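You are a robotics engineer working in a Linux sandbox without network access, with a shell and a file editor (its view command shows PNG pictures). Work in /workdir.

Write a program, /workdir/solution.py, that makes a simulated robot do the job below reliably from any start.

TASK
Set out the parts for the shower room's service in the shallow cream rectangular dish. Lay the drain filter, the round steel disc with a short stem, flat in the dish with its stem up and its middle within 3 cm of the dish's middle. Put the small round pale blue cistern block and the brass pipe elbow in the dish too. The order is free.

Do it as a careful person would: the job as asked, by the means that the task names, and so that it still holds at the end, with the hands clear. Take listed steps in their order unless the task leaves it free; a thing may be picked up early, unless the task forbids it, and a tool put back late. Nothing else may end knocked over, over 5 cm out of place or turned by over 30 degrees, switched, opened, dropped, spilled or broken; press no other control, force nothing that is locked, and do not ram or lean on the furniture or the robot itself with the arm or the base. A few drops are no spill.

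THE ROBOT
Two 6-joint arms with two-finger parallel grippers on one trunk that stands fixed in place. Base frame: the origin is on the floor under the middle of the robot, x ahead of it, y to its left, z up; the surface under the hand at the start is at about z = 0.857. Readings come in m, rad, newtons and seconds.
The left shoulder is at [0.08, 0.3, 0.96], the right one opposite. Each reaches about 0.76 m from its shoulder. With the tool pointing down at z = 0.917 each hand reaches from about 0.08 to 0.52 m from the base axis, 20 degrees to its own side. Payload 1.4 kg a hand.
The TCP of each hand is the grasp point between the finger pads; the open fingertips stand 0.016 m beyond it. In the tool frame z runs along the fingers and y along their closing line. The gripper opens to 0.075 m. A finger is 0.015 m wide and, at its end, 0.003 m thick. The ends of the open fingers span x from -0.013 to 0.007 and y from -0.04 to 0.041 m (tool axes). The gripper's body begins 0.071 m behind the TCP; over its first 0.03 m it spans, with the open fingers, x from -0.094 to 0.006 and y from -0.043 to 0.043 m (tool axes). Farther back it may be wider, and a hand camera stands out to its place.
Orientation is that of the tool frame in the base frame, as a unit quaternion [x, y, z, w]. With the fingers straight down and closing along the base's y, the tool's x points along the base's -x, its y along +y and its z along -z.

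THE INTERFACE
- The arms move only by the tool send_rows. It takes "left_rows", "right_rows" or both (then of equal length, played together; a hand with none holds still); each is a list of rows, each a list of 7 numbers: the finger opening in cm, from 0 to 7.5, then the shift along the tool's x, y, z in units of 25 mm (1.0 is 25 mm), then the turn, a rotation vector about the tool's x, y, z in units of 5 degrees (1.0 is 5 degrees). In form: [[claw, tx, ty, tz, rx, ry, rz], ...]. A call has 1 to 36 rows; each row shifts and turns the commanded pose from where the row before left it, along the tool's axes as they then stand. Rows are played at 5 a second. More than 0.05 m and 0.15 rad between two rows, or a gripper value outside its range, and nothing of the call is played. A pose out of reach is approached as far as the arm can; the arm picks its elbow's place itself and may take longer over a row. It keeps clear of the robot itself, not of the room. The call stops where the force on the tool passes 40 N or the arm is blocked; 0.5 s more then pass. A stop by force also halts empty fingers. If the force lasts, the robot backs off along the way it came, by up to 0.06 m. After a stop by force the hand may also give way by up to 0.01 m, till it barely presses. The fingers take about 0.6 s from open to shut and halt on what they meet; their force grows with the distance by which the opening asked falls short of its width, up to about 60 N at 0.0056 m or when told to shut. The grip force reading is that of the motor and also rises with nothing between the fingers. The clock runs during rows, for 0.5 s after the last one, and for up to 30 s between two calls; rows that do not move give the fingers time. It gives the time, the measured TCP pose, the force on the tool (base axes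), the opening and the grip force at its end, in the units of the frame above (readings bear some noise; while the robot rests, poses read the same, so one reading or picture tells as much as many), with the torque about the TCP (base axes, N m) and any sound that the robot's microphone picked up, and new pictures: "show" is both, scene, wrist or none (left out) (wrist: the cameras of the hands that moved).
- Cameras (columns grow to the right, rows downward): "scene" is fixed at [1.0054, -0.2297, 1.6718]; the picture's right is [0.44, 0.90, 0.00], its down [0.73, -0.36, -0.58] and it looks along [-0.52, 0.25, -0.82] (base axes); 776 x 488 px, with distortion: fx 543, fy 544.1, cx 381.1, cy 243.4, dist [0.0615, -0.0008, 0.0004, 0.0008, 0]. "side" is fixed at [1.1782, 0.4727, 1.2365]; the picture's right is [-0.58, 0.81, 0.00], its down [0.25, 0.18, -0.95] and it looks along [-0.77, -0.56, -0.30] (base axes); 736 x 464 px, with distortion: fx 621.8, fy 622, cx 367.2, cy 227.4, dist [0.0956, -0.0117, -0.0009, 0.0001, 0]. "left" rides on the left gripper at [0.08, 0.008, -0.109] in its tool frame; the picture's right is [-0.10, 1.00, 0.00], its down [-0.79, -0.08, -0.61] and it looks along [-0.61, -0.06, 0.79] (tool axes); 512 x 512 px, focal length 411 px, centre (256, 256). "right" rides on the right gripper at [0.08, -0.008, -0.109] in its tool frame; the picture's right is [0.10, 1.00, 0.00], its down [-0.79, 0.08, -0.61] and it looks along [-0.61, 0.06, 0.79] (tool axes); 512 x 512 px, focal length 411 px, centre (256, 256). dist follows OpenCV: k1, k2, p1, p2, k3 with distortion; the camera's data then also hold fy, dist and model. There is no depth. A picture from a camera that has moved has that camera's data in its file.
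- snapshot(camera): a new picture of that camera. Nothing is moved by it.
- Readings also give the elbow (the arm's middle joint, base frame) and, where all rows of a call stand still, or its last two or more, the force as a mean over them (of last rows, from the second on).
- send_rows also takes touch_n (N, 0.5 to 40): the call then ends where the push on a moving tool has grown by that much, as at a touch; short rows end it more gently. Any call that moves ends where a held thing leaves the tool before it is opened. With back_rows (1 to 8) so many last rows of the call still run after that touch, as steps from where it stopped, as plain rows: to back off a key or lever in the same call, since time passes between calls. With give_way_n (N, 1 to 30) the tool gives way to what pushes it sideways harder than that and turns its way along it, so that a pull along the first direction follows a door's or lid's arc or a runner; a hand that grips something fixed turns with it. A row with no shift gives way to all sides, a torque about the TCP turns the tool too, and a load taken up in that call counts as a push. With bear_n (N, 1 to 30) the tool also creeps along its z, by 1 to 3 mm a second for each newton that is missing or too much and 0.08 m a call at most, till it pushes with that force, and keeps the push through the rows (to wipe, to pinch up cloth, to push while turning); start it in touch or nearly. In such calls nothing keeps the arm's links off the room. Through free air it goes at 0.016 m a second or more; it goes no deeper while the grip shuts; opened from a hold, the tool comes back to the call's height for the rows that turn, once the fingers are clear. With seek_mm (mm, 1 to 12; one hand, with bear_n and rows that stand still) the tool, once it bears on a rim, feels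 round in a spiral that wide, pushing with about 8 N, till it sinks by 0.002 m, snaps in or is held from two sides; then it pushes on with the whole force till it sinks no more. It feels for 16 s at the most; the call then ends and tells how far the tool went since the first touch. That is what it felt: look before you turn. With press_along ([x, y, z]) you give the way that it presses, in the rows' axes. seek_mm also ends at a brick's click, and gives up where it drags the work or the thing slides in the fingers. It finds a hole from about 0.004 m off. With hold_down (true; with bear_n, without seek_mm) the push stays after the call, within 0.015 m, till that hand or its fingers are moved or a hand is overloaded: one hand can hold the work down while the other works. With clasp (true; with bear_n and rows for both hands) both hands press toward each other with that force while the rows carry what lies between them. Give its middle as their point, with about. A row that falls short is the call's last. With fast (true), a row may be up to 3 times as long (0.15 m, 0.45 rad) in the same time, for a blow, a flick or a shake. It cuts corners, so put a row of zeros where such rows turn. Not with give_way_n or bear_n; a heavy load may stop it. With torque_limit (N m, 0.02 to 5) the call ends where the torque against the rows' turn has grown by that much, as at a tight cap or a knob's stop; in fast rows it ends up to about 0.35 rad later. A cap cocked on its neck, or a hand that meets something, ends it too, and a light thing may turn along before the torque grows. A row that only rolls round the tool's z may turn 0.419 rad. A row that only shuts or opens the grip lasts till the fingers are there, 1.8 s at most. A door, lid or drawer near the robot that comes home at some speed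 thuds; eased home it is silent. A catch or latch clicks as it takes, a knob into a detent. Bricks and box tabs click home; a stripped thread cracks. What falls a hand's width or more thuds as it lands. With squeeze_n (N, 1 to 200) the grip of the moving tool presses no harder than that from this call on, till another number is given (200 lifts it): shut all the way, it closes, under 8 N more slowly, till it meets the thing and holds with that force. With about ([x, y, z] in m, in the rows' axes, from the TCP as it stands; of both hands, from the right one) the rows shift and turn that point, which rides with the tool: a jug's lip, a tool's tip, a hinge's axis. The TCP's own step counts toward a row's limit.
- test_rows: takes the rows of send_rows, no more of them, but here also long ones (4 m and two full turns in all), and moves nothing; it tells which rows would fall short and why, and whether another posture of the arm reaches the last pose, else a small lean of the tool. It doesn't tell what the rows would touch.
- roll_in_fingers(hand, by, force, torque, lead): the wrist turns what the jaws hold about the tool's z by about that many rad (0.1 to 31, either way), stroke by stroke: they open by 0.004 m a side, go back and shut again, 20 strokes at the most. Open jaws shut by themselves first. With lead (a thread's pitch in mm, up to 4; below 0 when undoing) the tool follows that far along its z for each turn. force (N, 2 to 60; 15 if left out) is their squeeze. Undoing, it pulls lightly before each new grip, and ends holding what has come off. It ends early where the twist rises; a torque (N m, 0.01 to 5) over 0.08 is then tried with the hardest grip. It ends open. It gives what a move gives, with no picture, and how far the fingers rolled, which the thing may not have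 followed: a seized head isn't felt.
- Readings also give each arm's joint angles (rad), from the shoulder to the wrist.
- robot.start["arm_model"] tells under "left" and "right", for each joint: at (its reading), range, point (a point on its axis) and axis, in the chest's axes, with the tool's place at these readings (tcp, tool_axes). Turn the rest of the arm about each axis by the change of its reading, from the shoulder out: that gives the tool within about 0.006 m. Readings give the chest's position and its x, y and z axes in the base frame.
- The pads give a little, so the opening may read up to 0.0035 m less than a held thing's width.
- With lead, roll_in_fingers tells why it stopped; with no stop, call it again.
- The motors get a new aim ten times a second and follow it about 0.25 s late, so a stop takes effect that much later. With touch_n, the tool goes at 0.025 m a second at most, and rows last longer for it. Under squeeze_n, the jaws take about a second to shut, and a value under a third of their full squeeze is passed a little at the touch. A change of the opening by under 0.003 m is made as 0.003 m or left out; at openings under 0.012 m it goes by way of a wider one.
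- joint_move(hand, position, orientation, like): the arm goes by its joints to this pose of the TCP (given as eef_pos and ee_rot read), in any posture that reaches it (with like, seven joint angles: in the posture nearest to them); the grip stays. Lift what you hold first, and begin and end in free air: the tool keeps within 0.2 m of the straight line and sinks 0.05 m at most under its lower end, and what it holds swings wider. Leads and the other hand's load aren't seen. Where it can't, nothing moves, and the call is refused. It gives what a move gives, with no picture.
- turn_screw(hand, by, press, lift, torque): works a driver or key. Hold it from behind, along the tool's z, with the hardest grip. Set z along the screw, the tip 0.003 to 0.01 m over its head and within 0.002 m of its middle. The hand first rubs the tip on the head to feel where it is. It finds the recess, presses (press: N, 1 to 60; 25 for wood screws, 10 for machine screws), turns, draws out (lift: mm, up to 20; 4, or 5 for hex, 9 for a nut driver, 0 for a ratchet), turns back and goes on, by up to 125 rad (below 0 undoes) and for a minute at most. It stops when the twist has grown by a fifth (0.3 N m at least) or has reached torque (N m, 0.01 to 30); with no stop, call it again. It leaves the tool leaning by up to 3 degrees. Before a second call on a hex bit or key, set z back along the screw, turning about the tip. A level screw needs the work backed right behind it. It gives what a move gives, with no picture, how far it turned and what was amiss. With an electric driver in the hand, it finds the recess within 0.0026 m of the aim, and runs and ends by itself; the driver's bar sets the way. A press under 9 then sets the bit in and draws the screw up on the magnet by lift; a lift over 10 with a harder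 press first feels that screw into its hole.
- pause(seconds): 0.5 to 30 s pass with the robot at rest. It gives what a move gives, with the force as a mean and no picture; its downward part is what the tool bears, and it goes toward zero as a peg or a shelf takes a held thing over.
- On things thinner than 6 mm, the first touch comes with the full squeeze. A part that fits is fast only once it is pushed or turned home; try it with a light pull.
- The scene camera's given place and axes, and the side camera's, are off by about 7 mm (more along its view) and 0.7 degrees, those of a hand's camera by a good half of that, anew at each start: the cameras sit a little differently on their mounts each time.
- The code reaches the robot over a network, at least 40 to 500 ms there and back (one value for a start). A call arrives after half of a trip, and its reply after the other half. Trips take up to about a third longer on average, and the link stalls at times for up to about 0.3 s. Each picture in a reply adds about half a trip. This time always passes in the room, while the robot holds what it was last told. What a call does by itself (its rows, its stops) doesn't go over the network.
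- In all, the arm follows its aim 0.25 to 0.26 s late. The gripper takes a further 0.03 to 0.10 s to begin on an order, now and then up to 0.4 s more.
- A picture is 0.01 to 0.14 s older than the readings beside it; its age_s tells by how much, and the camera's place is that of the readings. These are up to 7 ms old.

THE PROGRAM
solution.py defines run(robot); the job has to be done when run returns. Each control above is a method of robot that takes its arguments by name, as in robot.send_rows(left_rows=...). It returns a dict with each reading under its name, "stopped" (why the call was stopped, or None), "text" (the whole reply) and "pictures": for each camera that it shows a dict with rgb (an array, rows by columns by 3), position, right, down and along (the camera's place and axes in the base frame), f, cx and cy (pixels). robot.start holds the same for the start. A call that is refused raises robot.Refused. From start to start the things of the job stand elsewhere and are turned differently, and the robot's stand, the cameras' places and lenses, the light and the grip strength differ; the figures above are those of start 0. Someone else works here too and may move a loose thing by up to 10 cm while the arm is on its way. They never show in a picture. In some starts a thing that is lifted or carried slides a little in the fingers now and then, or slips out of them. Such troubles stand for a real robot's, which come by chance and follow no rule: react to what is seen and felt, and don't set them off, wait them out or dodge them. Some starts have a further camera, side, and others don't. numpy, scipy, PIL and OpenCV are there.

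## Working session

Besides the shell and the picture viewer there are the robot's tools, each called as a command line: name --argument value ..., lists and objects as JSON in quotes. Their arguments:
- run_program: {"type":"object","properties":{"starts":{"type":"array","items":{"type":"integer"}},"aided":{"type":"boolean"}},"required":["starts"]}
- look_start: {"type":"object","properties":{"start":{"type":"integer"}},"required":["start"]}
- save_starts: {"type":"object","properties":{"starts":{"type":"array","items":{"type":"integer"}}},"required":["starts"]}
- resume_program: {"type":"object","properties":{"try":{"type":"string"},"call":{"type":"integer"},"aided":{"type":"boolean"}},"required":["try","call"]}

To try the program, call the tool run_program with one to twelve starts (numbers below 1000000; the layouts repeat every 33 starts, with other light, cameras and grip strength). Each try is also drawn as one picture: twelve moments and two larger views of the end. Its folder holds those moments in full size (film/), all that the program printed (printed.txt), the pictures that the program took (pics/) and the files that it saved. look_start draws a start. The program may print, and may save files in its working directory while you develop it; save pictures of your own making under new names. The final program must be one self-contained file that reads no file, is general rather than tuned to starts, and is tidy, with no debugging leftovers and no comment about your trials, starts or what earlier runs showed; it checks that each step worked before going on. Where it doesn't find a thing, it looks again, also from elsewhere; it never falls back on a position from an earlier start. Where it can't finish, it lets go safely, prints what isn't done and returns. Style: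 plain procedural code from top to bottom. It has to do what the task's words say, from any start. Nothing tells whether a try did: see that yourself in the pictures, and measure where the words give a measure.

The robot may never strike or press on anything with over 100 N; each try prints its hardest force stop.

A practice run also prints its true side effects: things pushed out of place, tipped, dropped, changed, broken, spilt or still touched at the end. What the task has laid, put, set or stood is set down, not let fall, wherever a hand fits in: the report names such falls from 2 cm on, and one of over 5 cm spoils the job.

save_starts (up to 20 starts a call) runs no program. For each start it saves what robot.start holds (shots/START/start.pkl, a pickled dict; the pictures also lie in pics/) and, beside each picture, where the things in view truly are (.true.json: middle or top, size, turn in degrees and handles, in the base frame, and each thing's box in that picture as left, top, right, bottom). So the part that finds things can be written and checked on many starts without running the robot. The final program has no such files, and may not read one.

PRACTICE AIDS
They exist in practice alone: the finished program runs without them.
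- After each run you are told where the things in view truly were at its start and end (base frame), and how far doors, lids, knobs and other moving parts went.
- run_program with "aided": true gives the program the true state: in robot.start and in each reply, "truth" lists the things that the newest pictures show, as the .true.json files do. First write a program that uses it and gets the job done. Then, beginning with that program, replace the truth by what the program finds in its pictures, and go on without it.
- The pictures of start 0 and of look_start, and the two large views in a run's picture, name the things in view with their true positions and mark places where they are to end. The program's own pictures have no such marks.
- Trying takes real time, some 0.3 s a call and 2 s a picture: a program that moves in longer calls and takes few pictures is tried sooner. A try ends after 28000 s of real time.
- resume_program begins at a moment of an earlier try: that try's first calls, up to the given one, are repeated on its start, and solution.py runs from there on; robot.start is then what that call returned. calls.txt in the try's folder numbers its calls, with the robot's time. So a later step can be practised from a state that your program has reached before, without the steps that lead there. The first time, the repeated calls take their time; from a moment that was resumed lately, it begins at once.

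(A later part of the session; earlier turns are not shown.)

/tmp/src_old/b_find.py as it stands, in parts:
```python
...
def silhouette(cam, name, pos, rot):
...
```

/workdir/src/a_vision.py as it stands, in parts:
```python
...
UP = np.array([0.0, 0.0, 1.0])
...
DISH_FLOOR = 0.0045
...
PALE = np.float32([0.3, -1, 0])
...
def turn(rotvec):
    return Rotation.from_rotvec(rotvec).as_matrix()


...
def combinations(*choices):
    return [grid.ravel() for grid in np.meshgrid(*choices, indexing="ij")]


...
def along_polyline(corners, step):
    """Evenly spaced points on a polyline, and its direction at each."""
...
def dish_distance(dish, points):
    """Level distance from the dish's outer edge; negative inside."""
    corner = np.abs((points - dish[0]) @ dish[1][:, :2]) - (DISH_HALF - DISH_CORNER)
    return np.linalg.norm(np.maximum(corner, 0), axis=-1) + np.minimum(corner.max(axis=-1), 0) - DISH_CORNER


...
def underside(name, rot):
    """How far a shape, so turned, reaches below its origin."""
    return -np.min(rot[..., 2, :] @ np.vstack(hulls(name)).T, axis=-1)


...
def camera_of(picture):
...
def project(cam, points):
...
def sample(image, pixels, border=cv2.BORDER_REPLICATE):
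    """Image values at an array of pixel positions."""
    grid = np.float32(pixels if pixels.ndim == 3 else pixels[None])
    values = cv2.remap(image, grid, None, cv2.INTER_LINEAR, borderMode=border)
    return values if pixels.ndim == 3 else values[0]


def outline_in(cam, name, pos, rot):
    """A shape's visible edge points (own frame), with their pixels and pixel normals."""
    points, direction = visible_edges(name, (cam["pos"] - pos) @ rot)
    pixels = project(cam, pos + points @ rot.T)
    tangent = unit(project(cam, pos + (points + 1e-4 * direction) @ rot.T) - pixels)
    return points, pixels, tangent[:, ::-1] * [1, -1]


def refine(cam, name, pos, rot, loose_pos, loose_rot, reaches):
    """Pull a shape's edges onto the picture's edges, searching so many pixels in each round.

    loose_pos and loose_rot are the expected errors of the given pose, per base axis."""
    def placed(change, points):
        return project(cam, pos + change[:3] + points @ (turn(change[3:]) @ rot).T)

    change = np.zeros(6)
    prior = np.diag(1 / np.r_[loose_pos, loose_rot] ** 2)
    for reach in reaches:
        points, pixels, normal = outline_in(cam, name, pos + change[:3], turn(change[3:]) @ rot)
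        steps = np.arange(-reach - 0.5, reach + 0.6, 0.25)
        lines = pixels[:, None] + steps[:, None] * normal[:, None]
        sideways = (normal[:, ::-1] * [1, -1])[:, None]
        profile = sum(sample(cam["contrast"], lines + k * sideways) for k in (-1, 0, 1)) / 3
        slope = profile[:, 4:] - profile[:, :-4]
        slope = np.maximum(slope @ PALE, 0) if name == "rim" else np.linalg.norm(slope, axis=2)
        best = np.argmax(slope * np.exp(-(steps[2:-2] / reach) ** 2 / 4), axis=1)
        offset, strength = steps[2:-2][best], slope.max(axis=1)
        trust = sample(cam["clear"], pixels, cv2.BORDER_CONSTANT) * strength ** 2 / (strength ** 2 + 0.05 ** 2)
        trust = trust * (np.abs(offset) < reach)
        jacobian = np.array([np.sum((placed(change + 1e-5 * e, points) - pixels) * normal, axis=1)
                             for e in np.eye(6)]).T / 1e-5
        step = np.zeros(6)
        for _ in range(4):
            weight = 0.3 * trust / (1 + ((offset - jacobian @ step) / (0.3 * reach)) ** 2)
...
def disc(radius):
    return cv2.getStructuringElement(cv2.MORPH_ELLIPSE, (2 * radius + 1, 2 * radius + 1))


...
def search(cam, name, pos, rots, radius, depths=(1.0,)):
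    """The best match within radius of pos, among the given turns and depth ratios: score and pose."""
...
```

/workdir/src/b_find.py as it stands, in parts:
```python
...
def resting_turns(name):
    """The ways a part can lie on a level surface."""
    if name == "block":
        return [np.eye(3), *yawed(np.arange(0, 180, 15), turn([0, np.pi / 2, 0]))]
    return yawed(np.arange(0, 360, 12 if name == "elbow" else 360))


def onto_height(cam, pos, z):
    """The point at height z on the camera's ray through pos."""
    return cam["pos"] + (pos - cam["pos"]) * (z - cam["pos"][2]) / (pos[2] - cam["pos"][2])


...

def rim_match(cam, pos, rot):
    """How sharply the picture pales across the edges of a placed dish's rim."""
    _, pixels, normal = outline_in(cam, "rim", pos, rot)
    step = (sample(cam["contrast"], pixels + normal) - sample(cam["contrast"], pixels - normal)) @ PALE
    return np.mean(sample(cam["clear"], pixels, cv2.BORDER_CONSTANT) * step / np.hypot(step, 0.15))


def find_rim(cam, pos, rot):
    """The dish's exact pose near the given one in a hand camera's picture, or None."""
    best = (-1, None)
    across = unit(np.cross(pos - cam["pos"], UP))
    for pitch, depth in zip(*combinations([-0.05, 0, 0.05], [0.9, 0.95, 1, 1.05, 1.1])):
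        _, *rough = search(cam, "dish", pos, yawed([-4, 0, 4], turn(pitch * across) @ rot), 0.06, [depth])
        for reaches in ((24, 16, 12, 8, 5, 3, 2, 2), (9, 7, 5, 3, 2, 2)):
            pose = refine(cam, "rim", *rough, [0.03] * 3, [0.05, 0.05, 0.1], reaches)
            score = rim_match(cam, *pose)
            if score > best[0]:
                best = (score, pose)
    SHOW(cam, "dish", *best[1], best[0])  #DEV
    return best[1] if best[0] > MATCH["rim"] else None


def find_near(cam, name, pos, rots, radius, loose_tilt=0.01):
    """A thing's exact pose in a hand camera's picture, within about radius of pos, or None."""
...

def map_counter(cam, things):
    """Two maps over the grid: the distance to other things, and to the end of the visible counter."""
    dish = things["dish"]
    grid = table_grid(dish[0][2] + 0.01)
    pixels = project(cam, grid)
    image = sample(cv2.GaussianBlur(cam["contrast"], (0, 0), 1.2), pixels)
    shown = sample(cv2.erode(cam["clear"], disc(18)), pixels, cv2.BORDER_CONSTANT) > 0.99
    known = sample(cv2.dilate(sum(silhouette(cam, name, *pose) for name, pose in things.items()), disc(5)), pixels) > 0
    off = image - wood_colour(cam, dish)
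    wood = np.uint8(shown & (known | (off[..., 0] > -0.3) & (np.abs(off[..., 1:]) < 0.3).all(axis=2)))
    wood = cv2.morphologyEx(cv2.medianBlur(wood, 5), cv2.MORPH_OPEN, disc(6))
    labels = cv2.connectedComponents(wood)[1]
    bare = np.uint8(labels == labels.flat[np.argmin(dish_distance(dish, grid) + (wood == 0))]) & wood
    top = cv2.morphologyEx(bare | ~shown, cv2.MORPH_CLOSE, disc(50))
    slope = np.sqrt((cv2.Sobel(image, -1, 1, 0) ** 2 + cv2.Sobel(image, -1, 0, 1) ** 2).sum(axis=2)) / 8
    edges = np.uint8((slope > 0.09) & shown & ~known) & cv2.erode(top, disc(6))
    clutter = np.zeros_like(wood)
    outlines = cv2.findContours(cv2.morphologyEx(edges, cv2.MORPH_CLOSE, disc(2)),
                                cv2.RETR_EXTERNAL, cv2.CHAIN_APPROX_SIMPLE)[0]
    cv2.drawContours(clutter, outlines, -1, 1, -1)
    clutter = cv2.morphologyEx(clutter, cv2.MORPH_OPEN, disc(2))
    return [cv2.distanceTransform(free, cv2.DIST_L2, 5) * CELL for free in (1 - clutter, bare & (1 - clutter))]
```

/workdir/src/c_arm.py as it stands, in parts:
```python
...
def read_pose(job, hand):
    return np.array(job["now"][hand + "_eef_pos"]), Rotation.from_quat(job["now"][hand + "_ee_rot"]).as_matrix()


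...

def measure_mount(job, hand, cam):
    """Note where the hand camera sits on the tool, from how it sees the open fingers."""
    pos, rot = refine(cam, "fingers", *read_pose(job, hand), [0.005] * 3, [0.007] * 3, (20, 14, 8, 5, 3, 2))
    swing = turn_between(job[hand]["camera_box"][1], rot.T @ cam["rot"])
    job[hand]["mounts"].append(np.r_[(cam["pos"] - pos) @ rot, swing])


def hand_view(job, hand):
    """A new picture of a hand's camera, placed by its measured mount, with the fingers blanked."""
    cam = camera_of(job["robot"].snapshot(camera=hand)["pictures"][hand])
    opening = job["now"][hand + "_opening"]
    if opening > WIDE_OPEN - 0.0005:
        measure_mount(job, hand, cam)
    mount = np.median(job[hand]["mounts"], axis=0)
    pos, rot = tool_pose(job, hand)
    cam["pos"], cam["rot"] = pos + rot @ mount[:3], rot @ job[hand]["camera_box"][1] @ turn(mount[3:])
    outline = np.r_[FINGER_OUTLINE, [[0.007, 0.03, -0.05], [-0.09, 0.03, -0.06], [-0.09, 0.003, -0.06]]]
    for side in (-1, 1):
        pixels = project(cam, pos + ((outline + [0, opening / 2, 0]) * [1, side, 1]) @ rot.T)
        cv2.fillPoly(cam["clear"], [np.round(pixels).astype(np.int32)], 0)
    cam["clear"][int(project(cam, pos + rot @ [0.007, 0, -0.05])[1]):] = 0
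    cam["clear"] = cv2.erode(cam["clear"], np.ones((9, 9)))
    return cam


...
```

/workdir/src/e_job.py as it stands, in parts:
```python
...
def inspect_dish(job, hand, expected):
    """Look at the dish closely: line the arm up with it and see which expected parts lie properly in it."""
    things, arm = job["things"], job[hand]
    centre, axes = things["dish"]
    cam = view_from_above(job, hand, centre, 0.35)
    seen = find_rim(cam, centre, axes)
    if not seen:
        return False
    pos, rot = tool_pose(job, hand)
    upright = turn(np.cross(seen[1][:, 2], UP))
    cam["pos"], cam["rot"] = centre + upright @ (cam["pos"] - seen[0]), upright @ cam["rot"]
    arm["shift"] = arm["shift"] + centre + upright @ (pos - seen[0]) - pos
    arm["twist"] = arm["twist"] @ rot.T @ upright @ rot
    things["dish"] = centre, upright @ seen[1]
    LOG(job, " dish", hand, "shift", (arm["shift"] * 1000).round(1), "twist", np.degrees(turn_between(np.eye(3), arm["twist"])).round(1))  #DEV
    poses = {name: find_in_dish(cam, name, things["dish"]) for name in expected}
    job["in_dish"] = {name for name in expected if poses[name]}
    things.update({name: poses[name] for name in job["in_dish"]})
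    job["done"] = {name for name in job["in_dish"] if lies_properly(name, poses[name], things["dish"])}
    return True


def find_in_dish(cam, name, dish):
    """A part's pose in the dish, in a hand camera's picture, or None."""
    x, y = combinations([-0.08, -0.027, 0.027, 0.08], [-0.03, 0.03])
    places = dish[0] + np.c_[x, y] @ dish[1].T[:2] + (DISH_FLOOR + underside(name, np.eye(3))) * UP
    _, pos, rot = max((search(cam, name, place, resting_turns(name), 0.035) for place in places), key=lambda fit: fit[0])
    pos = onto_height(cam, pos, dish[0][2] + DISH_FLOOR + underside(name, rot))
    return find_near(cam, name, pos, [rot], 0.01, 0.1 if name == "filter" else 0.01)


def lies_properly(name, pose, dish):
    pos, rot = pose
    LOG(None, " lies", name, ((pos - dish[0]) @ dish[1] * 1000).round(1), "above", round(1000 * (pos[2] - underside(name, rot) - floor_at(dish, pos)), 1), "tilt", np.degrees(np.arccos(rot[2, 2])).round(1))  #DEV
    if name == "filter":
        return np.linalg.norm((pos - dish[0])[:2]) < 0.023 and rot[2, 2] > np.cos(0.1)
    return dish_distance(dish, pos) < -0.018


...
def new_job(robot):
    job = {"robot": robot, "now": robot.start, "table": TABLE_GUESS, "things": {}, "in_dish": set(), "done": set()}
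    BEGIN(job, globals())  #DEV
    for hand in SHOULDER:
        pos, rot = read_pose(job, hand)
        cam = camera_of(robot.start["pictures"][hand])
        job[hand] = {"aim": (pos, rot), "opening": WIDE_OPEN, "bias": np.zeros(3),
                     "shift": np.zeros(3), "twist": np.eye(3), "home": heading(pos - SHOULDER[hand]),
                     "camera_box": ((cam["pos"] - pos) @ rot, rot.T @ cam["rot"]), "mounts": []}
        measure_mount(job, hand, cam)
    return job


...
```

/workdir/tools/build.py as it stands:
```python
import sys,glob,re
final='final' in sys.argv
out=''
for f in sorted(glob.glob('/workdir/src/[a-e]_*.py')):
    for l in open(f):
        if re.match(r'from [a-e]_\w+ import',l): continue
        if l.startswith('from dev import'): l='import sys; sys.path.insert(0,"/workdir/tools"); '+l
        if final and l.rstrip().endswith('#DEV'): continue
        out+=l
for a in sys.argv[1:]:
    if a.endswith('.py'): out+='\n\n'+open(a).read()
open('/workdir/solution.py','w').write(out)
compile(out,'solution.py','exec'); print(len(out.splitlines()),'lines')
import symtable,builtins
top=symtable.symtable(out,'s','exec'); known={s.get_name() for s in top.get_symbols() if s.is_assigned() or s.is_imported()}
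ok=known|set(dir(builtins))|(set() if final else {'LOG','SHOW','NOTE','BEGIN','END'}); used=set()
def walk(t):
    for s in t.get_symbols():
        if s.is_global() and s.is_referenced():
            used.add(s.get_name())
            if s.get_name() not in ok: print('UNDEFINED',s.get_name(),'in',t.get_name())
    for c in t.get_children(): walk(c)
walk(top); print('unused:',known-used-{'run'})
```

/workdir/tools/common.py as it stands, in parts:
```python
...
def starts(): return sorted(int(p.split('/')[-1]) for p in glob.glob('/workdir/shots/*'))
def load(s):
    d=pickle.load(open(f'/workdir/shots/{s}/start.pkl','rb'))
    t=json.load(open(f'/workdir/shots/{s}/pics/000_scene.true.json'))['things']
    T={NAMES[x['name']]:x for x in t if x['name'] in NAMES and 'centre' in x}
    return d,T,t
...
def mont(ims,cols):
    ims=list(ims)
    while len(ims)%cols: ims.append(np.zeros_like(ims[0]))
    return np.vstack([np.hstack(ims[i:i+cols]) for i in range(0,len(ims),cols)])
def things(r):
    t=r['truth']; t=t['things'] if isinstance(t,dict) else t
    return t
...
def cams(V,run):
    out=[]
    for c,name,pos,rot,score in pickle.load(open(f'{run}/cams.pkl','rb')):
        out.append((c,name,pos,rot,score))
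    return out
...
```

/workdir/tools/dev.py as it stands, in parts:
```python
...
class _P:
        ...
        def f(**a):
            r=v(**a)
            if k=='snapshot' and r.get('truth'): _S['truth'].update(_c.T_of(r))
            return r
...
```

View /workdir/view/a.png

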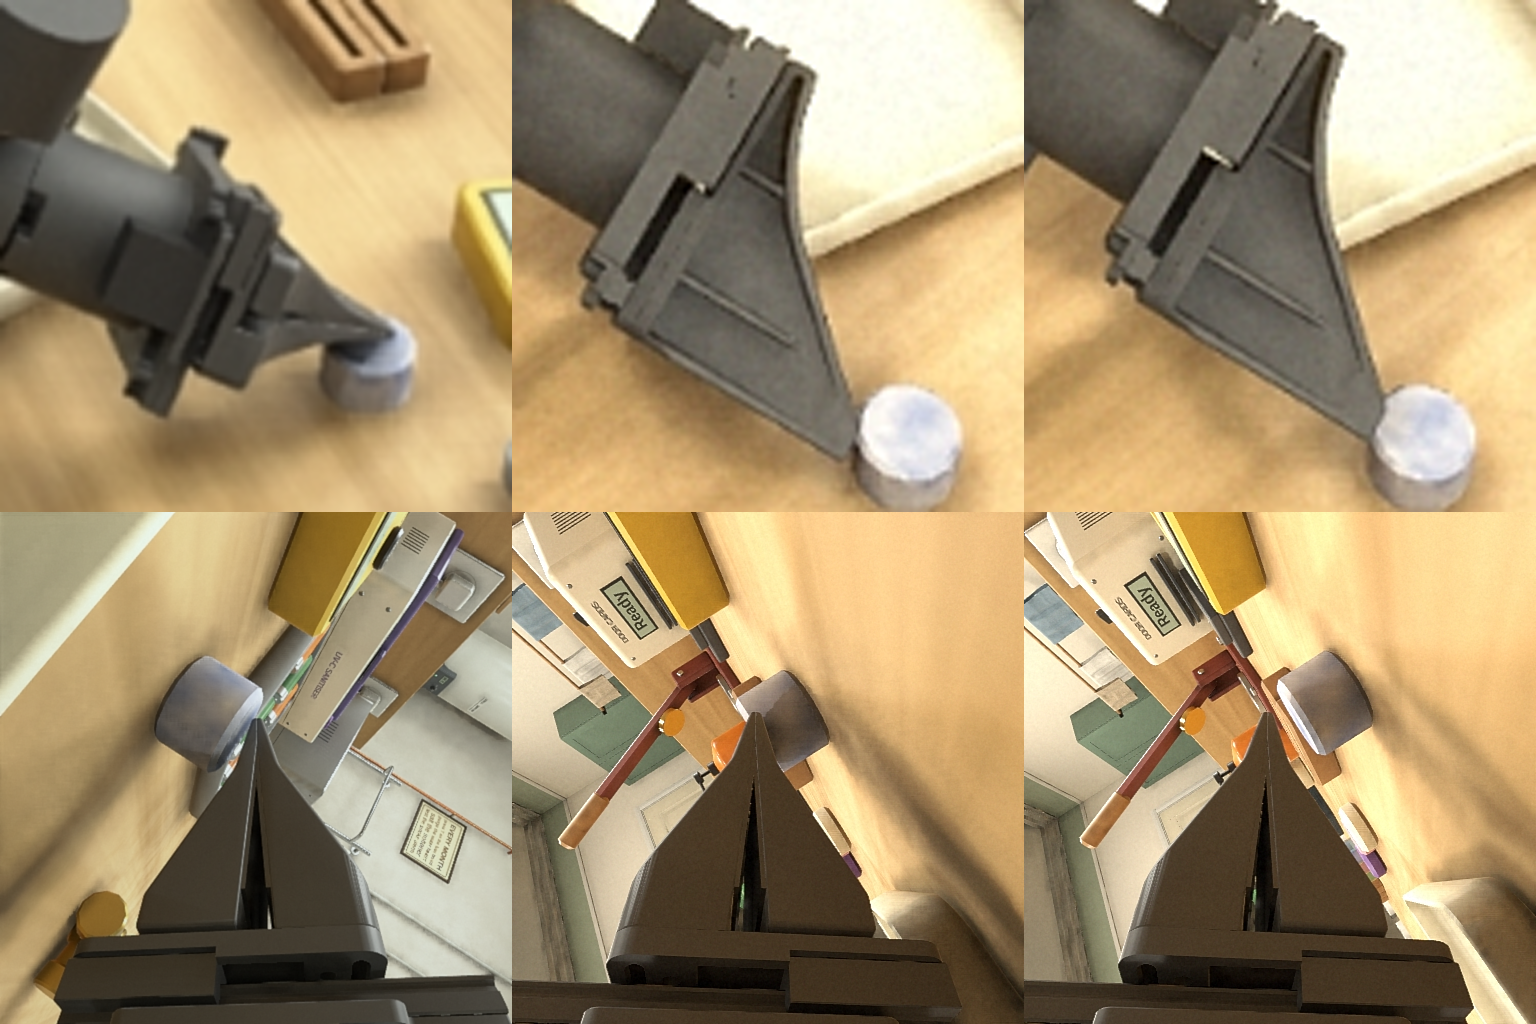

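```bash
cd /workdir && export OMP_NUM_THREADS=1 && cat > /tmp/v.py <<'E'
import sys,pickle; sys.path[:0]=['src','tools']
import e_job as V, common as C, cv2, numpy as np
from scipy.spatial.transform import Rotation as R
np.set_printoptions(precision=1,suppress=True)
for run,h in (('010_start9','left'),('010_start18','right'),('009_start18','right'),('008_start7','right'),('008_start2','right')):
    mv=pickle.load(open(f'runs/{run}/moves.pkl','rb'))
    print(run)
    for c,name,pos,rot,score in C.cams(V,'runs/'+run):
        if name!='block' or c['size'][0]!=512: continue
        r=[m[1] for m in mv if m[1]['clock']<=c['t']+1e-6][-1]
        P=np.array(r[h+'_eef_pos']); Q=R.from_quat(r[h+'_ee_rot']).as_matrix()
        T=c['truth']['block']; tc=np.array(T['centre'])
        camt=P+Q@[0.08,-0.008 if h=='right' else .008,-0.109]
        print(round(c['t']),'size',T.get('size'),'est dist',round(1000*np.linalg.norm(pos-c['pos']),1),'true(read) dist',round(1000*np.linalg.norm(tc-camt),1),'true in tool',(tc-P)@Q*1000,'f',c['focal'][0].round(1),round(score,2))
E
python3 /tmp/v.py; cat runs/010_start18/pics/023_right.json; echo; cat runs/010_start18/pics/000_right.json
```

```text
010_start9
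32 size [0.034, 0.034, 0.024] est dist 279.1 true(read) dist 280.8 true in tool [-27.4  11.4 150.4] f 410.7 0.8
40 size [0.034, 0.034, 0.024] est dist 161.4 true(read) dist 171.5 true in tool [ 38.6 -50.4  46.8] f 410.7 0.81
46 size [0.034, 0.034, 0.024] est dist 142.1 true(read) dist 147.7 true in tool [ 20.7 -26.2  21.9] f 410.7 0.6
84 size [0.034, 0.034, 0.024] est dist 248.9 true(read) dist 251.1 true in tool [ -4.3  13.4 127.5] f 410.7 0.81
88 size [0.034, 0.034, 0.024] est dist 167.1 true(read) dist 171.3 true in tool [39.7  8.2 57.5] f 410.7 0.75
128 size [0.034, 0.034, 0.024] est dist 378.7 true(read) dist 380.1 true in tool [-82.9 -46.4 230.1] f 410.7 0.77
010_start18
20 size [0.034, 0.034, 0.024] est dist 313.4 true(read) dist 316.7 true in tool [-45.7  -4.9 181.6] f 410.7 0.76
28 size [0.034, 0.034, 0.024] est dist 183.1 true(read) dist 192.7 true in tool [29.7 47.2 68.6] f 410.7 0.79
37 size [0.034, 0.034, 0.024] est dist 158.5 true(read) dist 168.1 true in tool [-2.9 19.3 34.7] f 410.7 0.55
62 size [0.034, 0.034, 0.024] est dist 313.2 true(read) dist 318.1 true in tool [-50.4  -7.3 181.2] f 410.7 0.72
70 size [0.034, 0.034, 0.024] est dist 182.5 true(read) dist 192.3 true in tool [29.  46.9 68.1] f 410.7 0.72
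75 size [0.034, 0.034, 0.024] est dist 159.2 true(read) dist 168.2 true in tool [ 3.7 30.9 35.7] f 410.7 0.64
101 size [0.034, 0.034, 0.024] est dist 315.3 true(read) dist 319.8 true in tool [-52.8  -7.9 181.9] f 410.7 0.67
109 size [0.034, 0.034, 0.024] est dist 181.0 true(read) dist 191.0 true in tool [30.5 47.4 66.9] f 410.7 0.77
115 size [0.034, 0.034, 0.024] est dist 157.7 true(read) dist 167.2 true in tool [ 0.2 26.4 33.9] f 410.7 0.56
009_start18
19 size [0.034, 0.034, 0.024] est dist 308.6 true(read) dist 314.5 true in tool [-54.1  -8.  175.4] f 410.7 0.73
26 size [0.034, 0.034, 0.024] est dist 174.3 true(read) dist 184.6 true in tool [31.9 50.2 59.4] f 410.7 0.79
32 size [0.034, 0.034, 0.024] est dist 151.6 true(read) dist 162.0 true in tool [ 3.  25.4 29.6] f 410.7 0.54
008_start7
200 size [0.034, 0.034, 0.024] est dist 246.7 true(read) dist 247.3 true in tool [ -9.4 -11.5 121.6] f 410.7 0.66
202 size [0.034, 0.034, 0.024] est dist 169.4 true(read) dist 169.4 true in tool [35.   1.9 54.1] f 410.7 0.54
212 size [0.034, 0.034, 0.024] est dist 152.1 true(read) dist 147.5 true in tool [ 6.8  3.7 18.5] f 410.7 0.59
224 size [0.034, 0.034, 0.024] est dist 269.5 true(read) dist 407.5 true in tool [ -40.2 -256.   191.3] f 410.7 0.47
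242 size [0.034, 0.034, 0.024] est dist 238.9 true(read) dist 596.5 true in tool [-348.8   71.8  297.9] f 410.7 0.46
296 size [0.034, 0.034, 0.024] est dist 252.8 true(read) dist 252.7 true in tool [ -6.1 -12.7 128.5] f 410.7 0.77
298 size [0.034, 0.034, 0.024] est dist 175.8 true(read) dist 175.8 true in tool [38.8  0.3 61.7] f 410.7 0.73
306 size [0.034, 0.034, 0.024] est dist 148.1 true(read) dist 145.6 true in tool [ 6.   3.3 15.8] f 410.7 0.62
326 size [0.034, 0.034, 0.024] est dist 332.4 true(read) dist 334.6 true in tool [-42.2  54.5 196.2] f 410.7 0.76
008_start2
107 size [0.034, 0.034, 0.024] est dist 255.1 true(read) dist 249.0 true in tool [-14.4 -12.9 121.4] f 410.7 0.71
110 size [0.034, 0.034, 0.024] est dist 168.7 true(read) dist 166.3 true in tool [34.1  2.9 50.5] f 410.7 0.71
124 size [0.034, 0.034, 0.024] est dist 146.3 true(read) dist 142.6 true in tool [ 8.2  5.1 13.5] f 410.7 0.62
146 size [0.034, 0.034, 0.024] est dist 289.4 true(read) dist 285.8 true in tool [ -3.1 -46.5 161.7] f 410.7 0.74
{"position": [0.7051, -0.1748, 0.8973], "right": [-0.4231, 0.2278, -0.877], "down": [-0.7827, 0.3958, 0.4805], "along": [0.4565, 0.8897, 0.0108], "f": 410.7, "cx": 256.0, "cy": 256.0, "age_s": 0.034}
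{"position": [0.3162, -0.3084, 0.9941], "right": [-0.1072, 0.9942, -0.0062], "down": [0.785, 0.0885, 0.6131], "along": [0.6102, 0.0608, -0.7899], "f": 410.7, "cx": 256.0, "cy": 256.0, "age_s": 0.024}
```

```bash
cd /workdir && export OMP_NUM_THREADS=1 && cat > /tmp/v.py <<'E'
import sys,pickle,types; sys.path[:0]=['src','tools']
import e_job as V, common as C, cv2, numpy as np
from scipy.spatial.transform import Rotation as R
np.set_printoptions(precision=1,suppress=True)
V.BEGIN=lambda *a:None
ims=[]
for s in C.starts():
    d,T,_=C.load(s); job=V.new_job(types.SimpleNamespace(start=d))
    print(s,*[(job[h]['mounts'][0][:3]-job[h]['camera_box'][0])@job[h]['camera_box'][1]*1000 for h in V.SHOULDER],end=' | ' if s%2==0 else '\n')
    if s==18:
        h='right'; cam=V.camera_of(d['pictures'][h]); m=job[h]['mounts'][0]
        for path,op in (('runs/010_start18/pics/000_right',.075),('runs/010_start18/pics/036_right',.075),('runs/010_start18/pics/044_right',0)):
            im=cv2.imread(path+'.png'); cam['pos'],cam['rot']=m[:3],job[h]['camera_box'][1]@V.turn(m[3:])
            pts=V.along_polyline(V.FINGER_OUTLINE+[0,op/2,0],.001)[0]
            for q in V.project(cam,np.r_[pts,pts*[1,-1,1]]): cv2.circle(im,tuple(q.round().astype(int)),1,(0,0,255),-1)
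            ims.append(im)
cv2.imwrite('view/a.png',C.mont(ims,3))
E
python3 /tmp/v.py
```

```text
0 [0.4 0.5 0.6] [ 3.2 -1.9  6.4] | 1 [-0.5 -0.9 -3.1] [0.5 0.3 4.9]
2 [-1.6  4.1  5.7] [2.3 2.  2. ] | 3 [-1.8  2.5 -3.5] [-3.6 -2.1  4.8]
4 [ 3.3 -0.6 -3.5] [ 0.8 -1.6 -2.8] | 5 [ 0.7 -2.1  4.6] [ 1.2 -4.3 -3. ]
6 [-1.8 -1.3  1.2] [-1.7  2.4  9.4] | 7 [-0.3 -1.   7. ] [ 3.6 -1.3 -1.1]
8 [-0.6 -0.9  4.6] [ 4.9 -5.2 -6.8] | 9 [-0.8 -0.8  0.4] [ 0.5  2.4 -7.6]
10 [ 4.  -2.4 -1.7] [-0.8  0.3 -5.1] | 11 [1.4 3.1 1.5] [ 2.2 -2.9  1.1]
12 [-3.7  1.  -0.9] [ 2.1 -1.8 -1.8] | 13 [ 4.4  1.9 -1.8] [-3.  -0.6 -4.6]
14 [-5.1 -0.3  0.3] [-3.   2.3  3.8] | 15 [ 1.7 -2.6 -4.6] [ 2.7 -4.5  2.2]
16 [-0.5  0.3 -4. ] [ 3.8 -1.2  0.6] | 17 [ -1.8   3.  -11.1] [ 2.2 -2.8 -6.6]
18 [ 2.   3.7 -9.3] [  0.9   3.3 -14.9] | 19 [-4.5 -0.1  0.6] [ 4.1 -1.3  4.2]
33 [ 2.4 -0.9 -0.5] [-1.3 -1.4  4.9]
34 [-2.7 -0.6 -3.6] [ 3.4  1.8 -6.9] | 35 [ 3.7 -1.7  0.9] [-2.2 -2.3  8.1]
36 [2.4 0.6 1.3] [ 4.1  0.2 -1.7] | 37 [ 0.9 -0.3  3.1] [ 1.6 -1.4 -6.4]
38 [-1.1 -3.5  0.1] [ 2.1 -1.6  6.3] | 39 [ 0.6 -1.2 -0.3] [-0.5  0.3  8.2]
40 [-6.5  1.7 -9.2] [ 3.1 -1.8 -8.5] | 41 [-1.  -3.3 -3.3] [-0.3  1.4 -0.3]
42 [ 0.9 -0.7  5. ] [ 0.7 -4.9 -0.9] | 43 [ 1.  -2.  -5.7] [ 0.  -4.5 -2.5]
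44 [-0.3  2.8  0.6] [ 0.2 -0.2  1.8] | 45 [-1.3  2.  -3.6] [-0.6  1.9 -4.3]
46 [  1.9   2.3 -11.9] [ 1.3  2.4 -4.2] | 47 [-1.6 -1.  -3. ] [2.1 2.5 0.1]
48 [ 2.1 -5.8  5. ] [-1.7  1.1 -5.5] | 49 [ 1.7 -1.9 -0.9] [ 0.9 -1.8  1.4]
50 [-2.2  1.7  6.4] [ 1.8  3.6 -4.8] | 51 [-0.2 -1.   1.8] [-0.3  0.1 -2.2]
52 [ 5.1 -1.  -1.5] [ -0.4  -5.5 -13. ] | 
```

View /workdir/view/a.png

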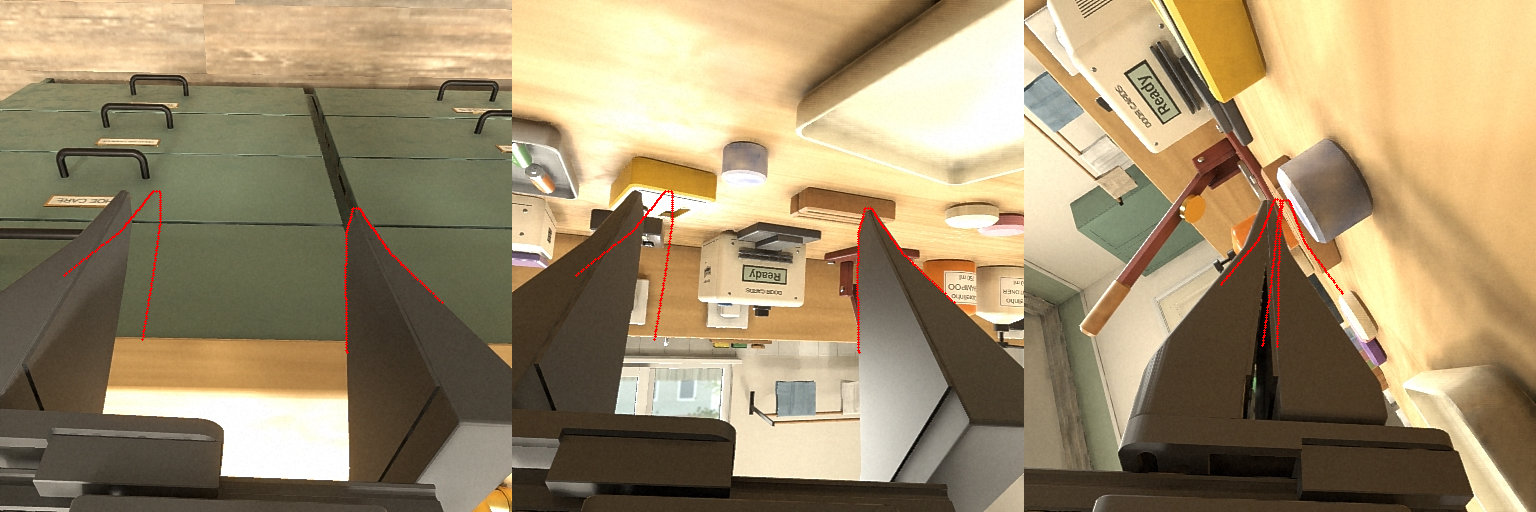

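```bash
cd /workdir && export OMP_NUM_THREADS=1 OPENBLAS_NUM_THREADS=1 && python3 - <<'E'
p='src/a_vision.py'; s=open(p).read()
s=s.replace('''def refine(cam, name''','''def edge_strength(name, step):
    """How strongly a step in colour speaks for a shape's edge."""
    return step @ PALE if name == "rim" else np.linalg.norm(step, axis=-1)


def edge_match(cam, name, pos, rot):
    """How sharply the picture changes across the edges of a placed shape: 1 at best."""
    _, pixels, normal = outline_in(cam, name, pos, rot)
    step = edge_strength(name, sample(cam["contrast"], pixels + normal) - sample(cam["contrast"], pixels - normal))
    return np.mean(sample(cam["clear"], pixels, cv2.BORDER_CONSTANT) * step / np.hypot(step, 0.15))


def refine(cam, name''')
s=s.replace('''        slope = profile[:, 4:] - profile[:, :-4]
        slope = np.maximum(slope @ PALE, 0) if name == "rim" else np.linalg.norm(slope, axis=2)
''','''        slope = np.maximum(edge_strength(name, profile[:, 4:] - profile[:, :-4]), 0)
''')
open(p,'w').write(s)
p='src/b_find.py'; s=open(p).read()
a=s.index('def rim_match'); b=s.index('def find_rim')
s=s[:a]+s[b:]
s=s.replace('rim_match(cam, *pose)','edge_match(cam, "rim", *pose)')
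open(p,'w').write(s)
p='src/c_arm.py'; s=open(p).read()
a=s.index('def measure_mount'); b=s.index('def hand_view')
s=s[:a]+'''def measure_mount(job, hand, cam):
    """Note where the hand camera sits on the tool, if it sees the open fingers better than ever before."""
    read_pos, read_rot = read_pose(job, hand)
    for offset in np.transpose(combinations([-0.004, 0, 0.004], [-0.003, 0.003], [-0.008, 0, 0.008])):
        pos, rot = refine(cam, "fingers", read_pos + cam["rot"] @ offset, read_rot, [0.004] * 3, [1e-4] * 3, (14, 9, 5))
        pos, rot = refine(cam, "fingers", pos, rot, [0.004] * 3, [0.007] * 3, (5, 3, 2))
        score = edge_match(cam, "fingers", pos, rot)
        cam.setdefault("fits", []).append((score, (cam["pos"] - pos) @ rot))  #DEV
        if score > job[hand]["mount"][0]:
            job[hand]["mount"] = score, (cam["pos"] - pos) @ rot, rot.T @ cam["rot"]


'''+s[b:]
s=s.replace('''    mount = np.median(job[hand]["mounts"], axis=0)
''','''    _, lens, axes = job[hand]["mount"]
''')
s=s.replace('''pos + rot @ mount[:3], rot @ job[hand]["camera_box"][1] @ turn(mount[3:])''','pos + rot @ lens, rot @ axes')
open(p,'w').write(s)
p='src/e_job.py'; s=open(p).read()
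s=s.replace('"mounts": []','"mount": (-1, None, None)')
open(p,'w').write(s)
E
cat > tools/test_mount.py <<'E'
import sys,pickle,types,glob,time; sys.path[:0]=['src','tools']
import e_job as V, common as C, cv2, numpy as np
from scipy.spatial.transform import Rotation as R
np.set_printoptions(precision=1,suppress=True)
V.BEGIN=lambda *a:None
d,T,_=C.load(0); J=V.new_job(types.SimpleNamespace(start=d))
def fit(path,h):
    cam=C.pic(V,path); l,a=J[h]['camera_box']; p,r=V.read_pose(J,h); cam['pos'],cam['rot']=p+r@l,r@a
    J[h]['mount']=(-1,0,0); V.measure_mount(J,h,cam); m=J[h]['mount']
    tip=lambda m:([0,0,.016]-m[1])@m[2]
    wrong=max([s for s,q in cam['fits'] if np.linalg.norm(q-m[1])>.004]+[0]); n=sum(np.linalg.norm(q-m[1])<.002 for s,q in cam['fits'])
    return m[0],(tip(m)-tip((0,l,a)))*1000,wrong,n
if len(sys.argv)==1:
    t=time.time()
    A=[(s,h,*fit(f'shots/{s}/pics/000_{h}',h)) for s in C.starts() for h in V.SHOULDER]; print('time',(time.time()-t)/len(A))
    X=np.array([a[3] for a in A]); print('mean',X.mean(0),'std',X.std(0),'max',abs(X).max(0))
    for a in sorted(A,key=lambda a:a[2]-a[4])[:6]+sorted(A,key=lambda a:a[5])[:4]: print(a[0],a[1],round(a[2],2),a[3],round(a[4],2),a[5])
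for run in sorted(glob.glob('runs/00[78]*')+glob.glob('runs/010*') if len(sys.argv)==1 else sys.argv[1:]):
    for h in V.SHOULDER:
        F=[fit(p[:-4],h) for p in sorted(glob.glob(f'{run}/pics/*_{h}.png'))[:4]]
        print(run[5:],h,*[f"{f[0]:.2f}/{f[2]:.2f}{f[1]}" for f in F])
E
python3 tools/test_mount.py
```

```text
time 0.19750059247016907
mean [-0.8  0.3  0.6] std [2.5 2.4 4.8] max [ 6.5  5.9 11.7]
43 left 0.83 [-1.2  2.1  5.5] 0.61 8
52 left 0.94 [-6.3  0.8  0.8] 0.73 6
10 left 0.86 [-4.3  2.5  1.6] 0.65 6
17 left 0.89 [ 1.1 -3.2 10.7] 0.66 9
49 left 0.82 [-2.6  1.9  0.7] 0.59 9
18 left 0.82 [-2.3 -4.1  9. ] 0.59 10
52 right 0.93 [ 0.2  5.9 10.1] 0.61 3
18 right 0.85 [-6.1 -1.2 -6.9] 0.54 4
2 left 0.88 [ 0.5 -5.  -6.2] 0.53 5
13 left 0.87 [-5.3 -2.1  1.5] 0.6 5
007_start0 left 0.82/0.50[-1.6 -0.1 -0.6] 0.94/0.66[-1.6  0.3 -1. ] 0.96/0.59[-1.6  0.3 -1.2] 0.94/0.66[-1.6  0.3 -1. ]
007_start0 right 0.94/0.58[-3.7  1.3 -6.5] 0.94/0.69[-3.7  1.3 -6.5] 0.91/0.64[-3.7  1.2 -6.3] 0.93/0.70[-3.8  1.  -6.2]
007_start1 left 0.90/0.57[-0.8  0.3  2.9] 0.96/0.68[-0.8  0.5  3. ] 0.96/0.62[-0.8  0.5  2.8] 0.94/0.62[-0.7  0.4  3.1]
007_start1 right 0.87/0.59[-0.4 -0.9 -5. ] 0.94/0.67[-0.4 -0.7 -5. ] 0.94/0.69[-0.4 -0.7 -5.1] 0.93/0.68[-0.4 -0.7 -5.1]
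007_start11 left 0.97/0.62[-2.  -3.6 -1.7] 0.95/0.68[-2.  -3.5 -1.7] 0.96/0.59[-2.1 -3.5 -1.8] 0.95/0.66[-2.  -3.5 -1.8]
007_start11 right 0.91/0.60[-2.7  2.8 -0.8]
007_start2 left 0.88/0.53[ 0.5 -5.  -6.2] 0.97/0.68[ 0.6 -5.  -6.3] 0.97/0.63[ 0.5 -4.9 -6.5] 0.96/0.71[ 0.6 -4.9 -6.5]
007_start2 right 0.87/0.53[-1.9 -1.8 -2.1] 0.94/0.58[-1.9 -1.7 -2.1] 0.96/0.62[-1.9 -1.4 -2.7] 0.91/0.62[-1.9 -1.7 -2.1]
007_start4 left 0.88/0.61[-3.6  0.   2.9] 0.94/0.62[-3.6  0.   3.1] 0.96/0.64[-3.6  0.1  2.9] 0.96/0.69[-3.7 -0.   3.2]
007_start4 right 0.86/0.58[-1.6  2.   3.1] 0.96/0.64[-1.6  2.3  2.8] 0.97/0.60[-1.6  2.3  2.7] 0.95/0.65[-1.6  2.2  2.8]
007_start7 left 0.86/0.51[ 0.5  1.  -7.1] 0.93/0.63[ 0.5  1.3 -7.3] 0.98/0.60[ 0.5  1.5 -7.7] 0.94/0.63[ 0.5  1.4 -7.5]
007_start7 right 0.83/0.58[-3.4  1.2  0.8] 0.94/0.73[-3.5  1.7  0.1] 0.92/0.66[-3.5  1.8  0. ] 0.91/0.63[-3.6  1.5  0.7]
008_start11 left 0.97/0.62[-2.  -3.6 -1.7] 0.95/0.68[-2.  -3.5 -1.8] 0.97/0.59[-2.1 -3.5 -1.8] 0.94/0.67[-2.1 -3.5 -1.8]
008_start11 right 0.91/0.60[-2.7  2.8 -0.8]
008_start2 left 0.88/0.53[ 0.5 -5.  -6.2] 0.96/0.68[ 0.6 -5.  -6.3] 0.97/0.64[ 0.5 -4.9 -6.5] 0.96/0.71[ 0.6 -4.8 -6.5]
008_start2 right 0.87/0.53[-1.9 -1.8 -2.1] 0.94/0.60[-1.9 -1.6 -2.2] 0.97/0.65[-2.  -1.5 -2.5] 0.93/0.65[-2.  -1.7 -1.9]
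008_start7 left 0.86/0.51[ 0.5  1.  -7.1] 0.94/0.64[ 0.5  1.3 -7.3] 0.98/0.63[ 0.5  1.5 -7.7] 0.95/0.63[ 0.5  1.4 -7.4]
008_start7 right 0.83/0.58[-3.4  1.2  0.8] 0.94/0.73[-3.5  1.7  0.2] 0.94/0.68[-3.5  1.9  0.1] 0.91/0.64[-3.5  1.5  0.7]
010_start18 left 0.82/0.59[-2.3 -4.1  9. ]
010_start18 right 0.85/0.54[-6.1 -1.2 -6.9] 0.95/0.69[-6.1 -0.8 -7.3] 0.92/0.68[-6.  -0.9 -7.2] 0.47/0.46[0.4 8.1 2.9]
010_start9 left 0.88/0.51[ 0.8  0.9 -0.8] 0.96/0.64[ 0.9  1.2 -1.2] 0.90/0.63[ 0.8  1.  -0.9] 0.36/0.35[-2.3  0.8 26.2]
010_start9 right 0.87/0.59[-0.6 -2.4  7.4]
```

```bash
cd /workdir && export OMP_NUM_THREADS=1 OPENBLAS_NUM_THREADS=1 && python3 - <<'E'
p='src/e_job.py'; s=open(p).read()
a=s.index('def find_in_dish'); b=s.index('def lies_properly')
s=s[:a]+s[b:]
s=s.replace('''    poses = {name: find_in_dish(cam, name, things["dish"]) for name in expected}
''','''    poses = {name: find_in_dish(cam, name, things["dish"]) for name in ("elbow", "block", "filter") if name in expected}
''')
open(p,'w').write(s)
p='src/b_find.py'; s=open(p).read()
s=s.replace('''def map_counter''','''def find_in_dish(cam, name, dish):
    """A part's pose on the dish's floor in a hand camera's picture, or None. The part is then blanked."""
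    x, y = combinations([-0.08, -0.027, 0.027, 0.08], [-0.03, 0.03])
    floor = dish[0][2] + DISH_FLOOR
    places = dish[0] + np.c_[x, y] @ dish[1].T[:2] + (DISH_FLOOR + underside(name, np.eye(3))) * UP
    fits = sorted((search(cam, name, place, resting_turns(name), 0.035) for place in places), key=lambda fit: -fit[0])
    for _, pos, rot in fits[:4]:
        pos = onto_height(cam, pos, floor + underside(name, rot))
        pose = dish_distance(dish, pos) < 0 and find_near(cam, name, pos, [rot], 0.01, 0.1 if name == "filter" else 0.01)
        if pose and abs(pose[0][2] - underside(name, pose[1]) - floor) < 0.012:
            cam["clear"] *= 1 - cv2.dilate(silhouette(cam, name, *pose), disc(3))
            return pose
    return None


def map_counter''')
open(p,'w').write(s)
E
python3 tools/build.py
```

```text
1176 lines
unused: set()
```

run_program --starts '[9,18,5,8]' --aided true

```text
start 9: the program ran to its end; ended at 330 s after 134 calls; force stops 0; side effects: none; picture: runs/011_start9/film.png
truly, at the start (base frame, m): drain hair trap middle [0.633, 0.54, 0.884], turned -165.0 degrees; cream welcome tray top [0.612, 0.21, 0.873], turned 109.0 degrees; cistern block middle [0.748, 0.026, 0.881], turned -81.0 degrees; cream welcome tray middle [0.612, 0.21, 0.879], turned 109.0 degrees; brass elbow middle [0.673, -0.078, 0.88], turned -101.0 degrees; sewing things drawer middle [0.692, -0.34, 0.693], slid to 0.0 (shut 0.0, open 0.304)
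truly, at the end (base frame, m): drain hair trap middle [0.614, 0.216, 0.888], turned 161.0 degrees; cream welcome tray top [0.612, 0.21, 0.873], turned 109.0 degrees; cistern block middle [0.574, 0.259, 0.885], turned -128.0 degrees; cream welcome tray middle [0.612, 0.21, 0.879], turned 109.0 degrees; brass elbow middle [0.618, 0.137, 0.884], turned -62.0 degrees; torch switch middle [0.626, -0.536, 0.914], slid to -0.0 (shut 0.0, open 0.003); wind-up torch middle [0.656, -0.522, 0.892], turned -66.0 degrees
truly, parts that move: sewing things drawer slides from 0 (shut) to 304 (open) mm: 0 at the start, 0 to 0 on the way, 0 at the end; spare soaps drawer slides from 0 (shut) to 304 (open) mm: 0 at the start, 0 to 0 on the way, 0 at the end; spare cells drawer slides from 0 (shut) to 304 (open) mm: 0 at the start, 0 to 0 on the way, 0 at the end; cell test key slides from 0 (shut) to 3 (open) mm: -0 at the start, -0 to -0 on the way, -0 at the end; door keys drawer slides from 0 (shut) to 304 (open) mm: 0 at the start, 0 to 0 on the way, 0 at the end; torch switch slides from 0 (shut) to 3 (open) mm: -0 at the start, -0 to -0 on the way, -0 at the end

start 18: the program ran to its end; ended at 259 s after 126 calls; force stops 0; side effects: none; picture: runs/011_start18/film.png
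truly, at the start (base frame, m): drain hair trap middle [0.654, 0.281, 0.875], turned -145.0 degrees; cream welcome tray top [0.603, 0.062, 0.865], turned -9.0 degrees; cistern block middle [0.788, -0.029, 0.872], turned 21.0 degrees; cream welcome tray middle [0.603, 0.062, 0.87], turned -9.0 degrees; brass elbow middle [0.615, -0.131, 0.871], turned 168.0 degrees; spare soaps drawer middle [0.69, 0.115, 0.685], slid to 0.0 (shut 0.0, open 0.304); sewing things drawer middle [0.718, -0.466, 0.685], slid to 0.0 (shut 0.0, open 0.304); plain soap round middle [0.812, 0.352, 0.869], turned 93.0 degrees; plain soap round middle [0.818, 0.232, 0.869], turned 93.0 degrees; plain soap round middle [0.83, 0.292, 0.869], turned 93.0 degrees
truly, at the end (base frame, m): drain hair trap middle [0.603, 0.063, 0.879], turned -166.0 degrees; cream welcome tray top [0.603, 0.062, 0.865], turned -9.0 degrees; cistern block middle [0.685, -0.074, 0.872], turned -20.0 degrees; cream welcome tray middle [0.603, 0.062, 0.87], turned -9.0 degrees; brass elbow middle [0.531, 0.054, 0.875], turned -176.0 degrees
truly, parts that move: spare soaps drawer slides from 0 (shut) to 304 (open) mm: 0 at the start, 0 to 0 on the way, 0 at the end; sewing things drawer slides from 0 (shut) to 304 (open) mm: 0 at the start, 0 to 0 on the way, 0 at the end; door keys drawer slides from 0 (shut) to 304 (open) mm: 0 at the start, 0 to 0 on the way, 0 at the end; cell test key slides from 0 (shut) to 3 (open) mm: -0 at the start, -0 to -0 on the way, -0 at the end
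Not done: the block isn't properly in the dish.

start 5: the program ran to its end; ended at 156 s after 80 calls; force stops 0; side effects: none; picture: runs/011_start5/film.png
truly, at the start (base frame, m): drain hair trap middle [0.709, 0.294, 0.871], turned 29.0 degrees; cream welcome tray top [0.605, -0.024, 0.86], turned 11.0 degrees; cistern block middle [0.698, -0.253, 0.868], turned 65.0 degrees; cream welcome tray middle [0.605, -0.024, 0.866], turned 11.0 degrees; brass elbow middle [0.552, -0.342, 0.867], turned 74.0 degrees; rechargeable cell middle [0.764, -0.363, 0.867], turned -101.0 degrees; rechargeable cell middle [0.769, -0.326, 0.867], turned -99.0 degrees; rechargeable cell middle [0.773, -0.295, 0.867], turned -98.0 degrees; sewing things drawer middle [0.597, -0.549, 0.68], slid to 0.0 (shut 0.0, open 0.304); cell tray middle [0.808, -0.331, 0.865], turned -97.0 degrees; flat key middle [0.779, -0.446, 0.859], turned 103.0 degrees; spare soaps drawer middle [0.667, 0.029, 0.68], slid to 0.0 (shut 0.0, open 0.304); plain soap round middle [0.826, 0.241, 0.865], turned 83.0 degrees; wind-up torch middle [0.527, -0.721, 0.878], turned -77.0 degrees; bamboo toothbrush middle [0.795, -0.521, 0.864], turned 79.0 degrees; torch crank middle [0.587, -0.707, 0.912], turned to -0.0 degrees (shut -1000000.0, open 1000000.0)
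truly, at the end (base frame, m): drain hair trap middle [0.61, -0.021, 0.875], turned -11.0 degrees; cream welcome tray top [0.605, -0.024, 0.86], turned 11.0 degrees; cistern block middle [0.68, -0.036, 0.872], turned 111.0 degrees; cream welcome tray middle [0.605, -0.024, 0.866], turned 11.0 degrees; brass elbow middle [0.543, -0.044, 0.871], turned 107.0 degrees
truly, parts that move: sewing things drawer slides from 0 (shut) to 304 (open) mm: 0 at the start, 0 to 0 on the way, 0 at the end; spare soaps drawer slides from 0 (shut) to 304 (open) mm: 0 at the start, 0 to 0 on the way, 0 at the end; torch crank turns from -1e+06 (shut) to 1e+06 (open) degrees: -0 at the start, -0 to -0 on the way, -0 at the end; cell test key slides from 0 (shut) to 3 (open) mm: -0 at the start, -0 to -0 on the way, -0 at the end; door keys drawer slides from 0 (shut) to 304 (open) mm: 0 at the start, 0 to 0 on the way, 0 at the end

start 8: the program ran to its end; ended at 176 s after 94 calls; force stops 0; side effects: none; picture: runs/011_start8/film.png
truly, at the start (base frame, m): drain hair trap middle [0.585, 0.242, 0.877], turned -121.0 degrees; cream welcome tray top [0.661, -0.003, 0.866], turned 14.0 degrees; cistern block middle [0.76, -0.181, 0.874], turned -153.0 degrees; cream welcome tray middle [0.661, -0.003, 0.872], turned 14.0 degrees; brass elbow middle [0.552, -0.214, 0.873], turned 175.0 degrees; plain soap round middle [0.777, 0.304, 0.871], turned 96.0 degrees; plain soap round middle [0.798, 0.246, 0.871], turned 96.0 degrees; plain soap round middle [0.789, 0.184, 0.871], turned 96.0 degrees; spare soaps drawer middle [0.669, 0.061, 0.686], slid to 0.0 (shut 0.0, open 0.304); travel bottle middle [0.815, 0.418, 0.911], turned 96.0 degrees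; travel bottle cap middle [0.815, 0.418, 0.955], turned 96.0 degrees; spare cells drawer middle [0.607, 0.64, 0.686], slid to 0.0 (shut 0.0, open 0.304); sewing things drawer middle [0.73, -0.518, 0.686], slid to 0.0 (shut 0.0, open 0.304); travel bottle middle [0.807, 0.488, 0.911], turned 96.0 degrees
truly, at the end (base frame, m): drain hair trap middle [0.661, -0.001, 0.881], turned -140.0 degrees; cream welcome tray top [0.661, -0.003, 0.866], turned 14.0 degrees; cistern block middle [0.564, 0.011, 0.878], turned 178.0 degrees; cream welcome tray middle [0.661, -0.003, 0.872], turned 14.0 degrees; brass elbow middle [0.596, -0.03, 0.877], turned -160.0 degrees
truly, parts that move: spare soaps drawer slides from 0 (shut) to 304 (open) mm: 0 at the start, 0 to 0 on the way, 0 at the end; spare cells drawer slides from 0 (shut) to 304 (open) mm: 0 at the start, 0 to 0 on the way, 0 at the end; sewing things drawer slides from 0 (shut) to 304 (open) mm: 0 at the start, 0 to 0 on the way, 0 at the end; cell test key slides from 0 (shut) to 3 (open) mm: -0 at the start, -0 to -0 on the way, -0 at the end
```

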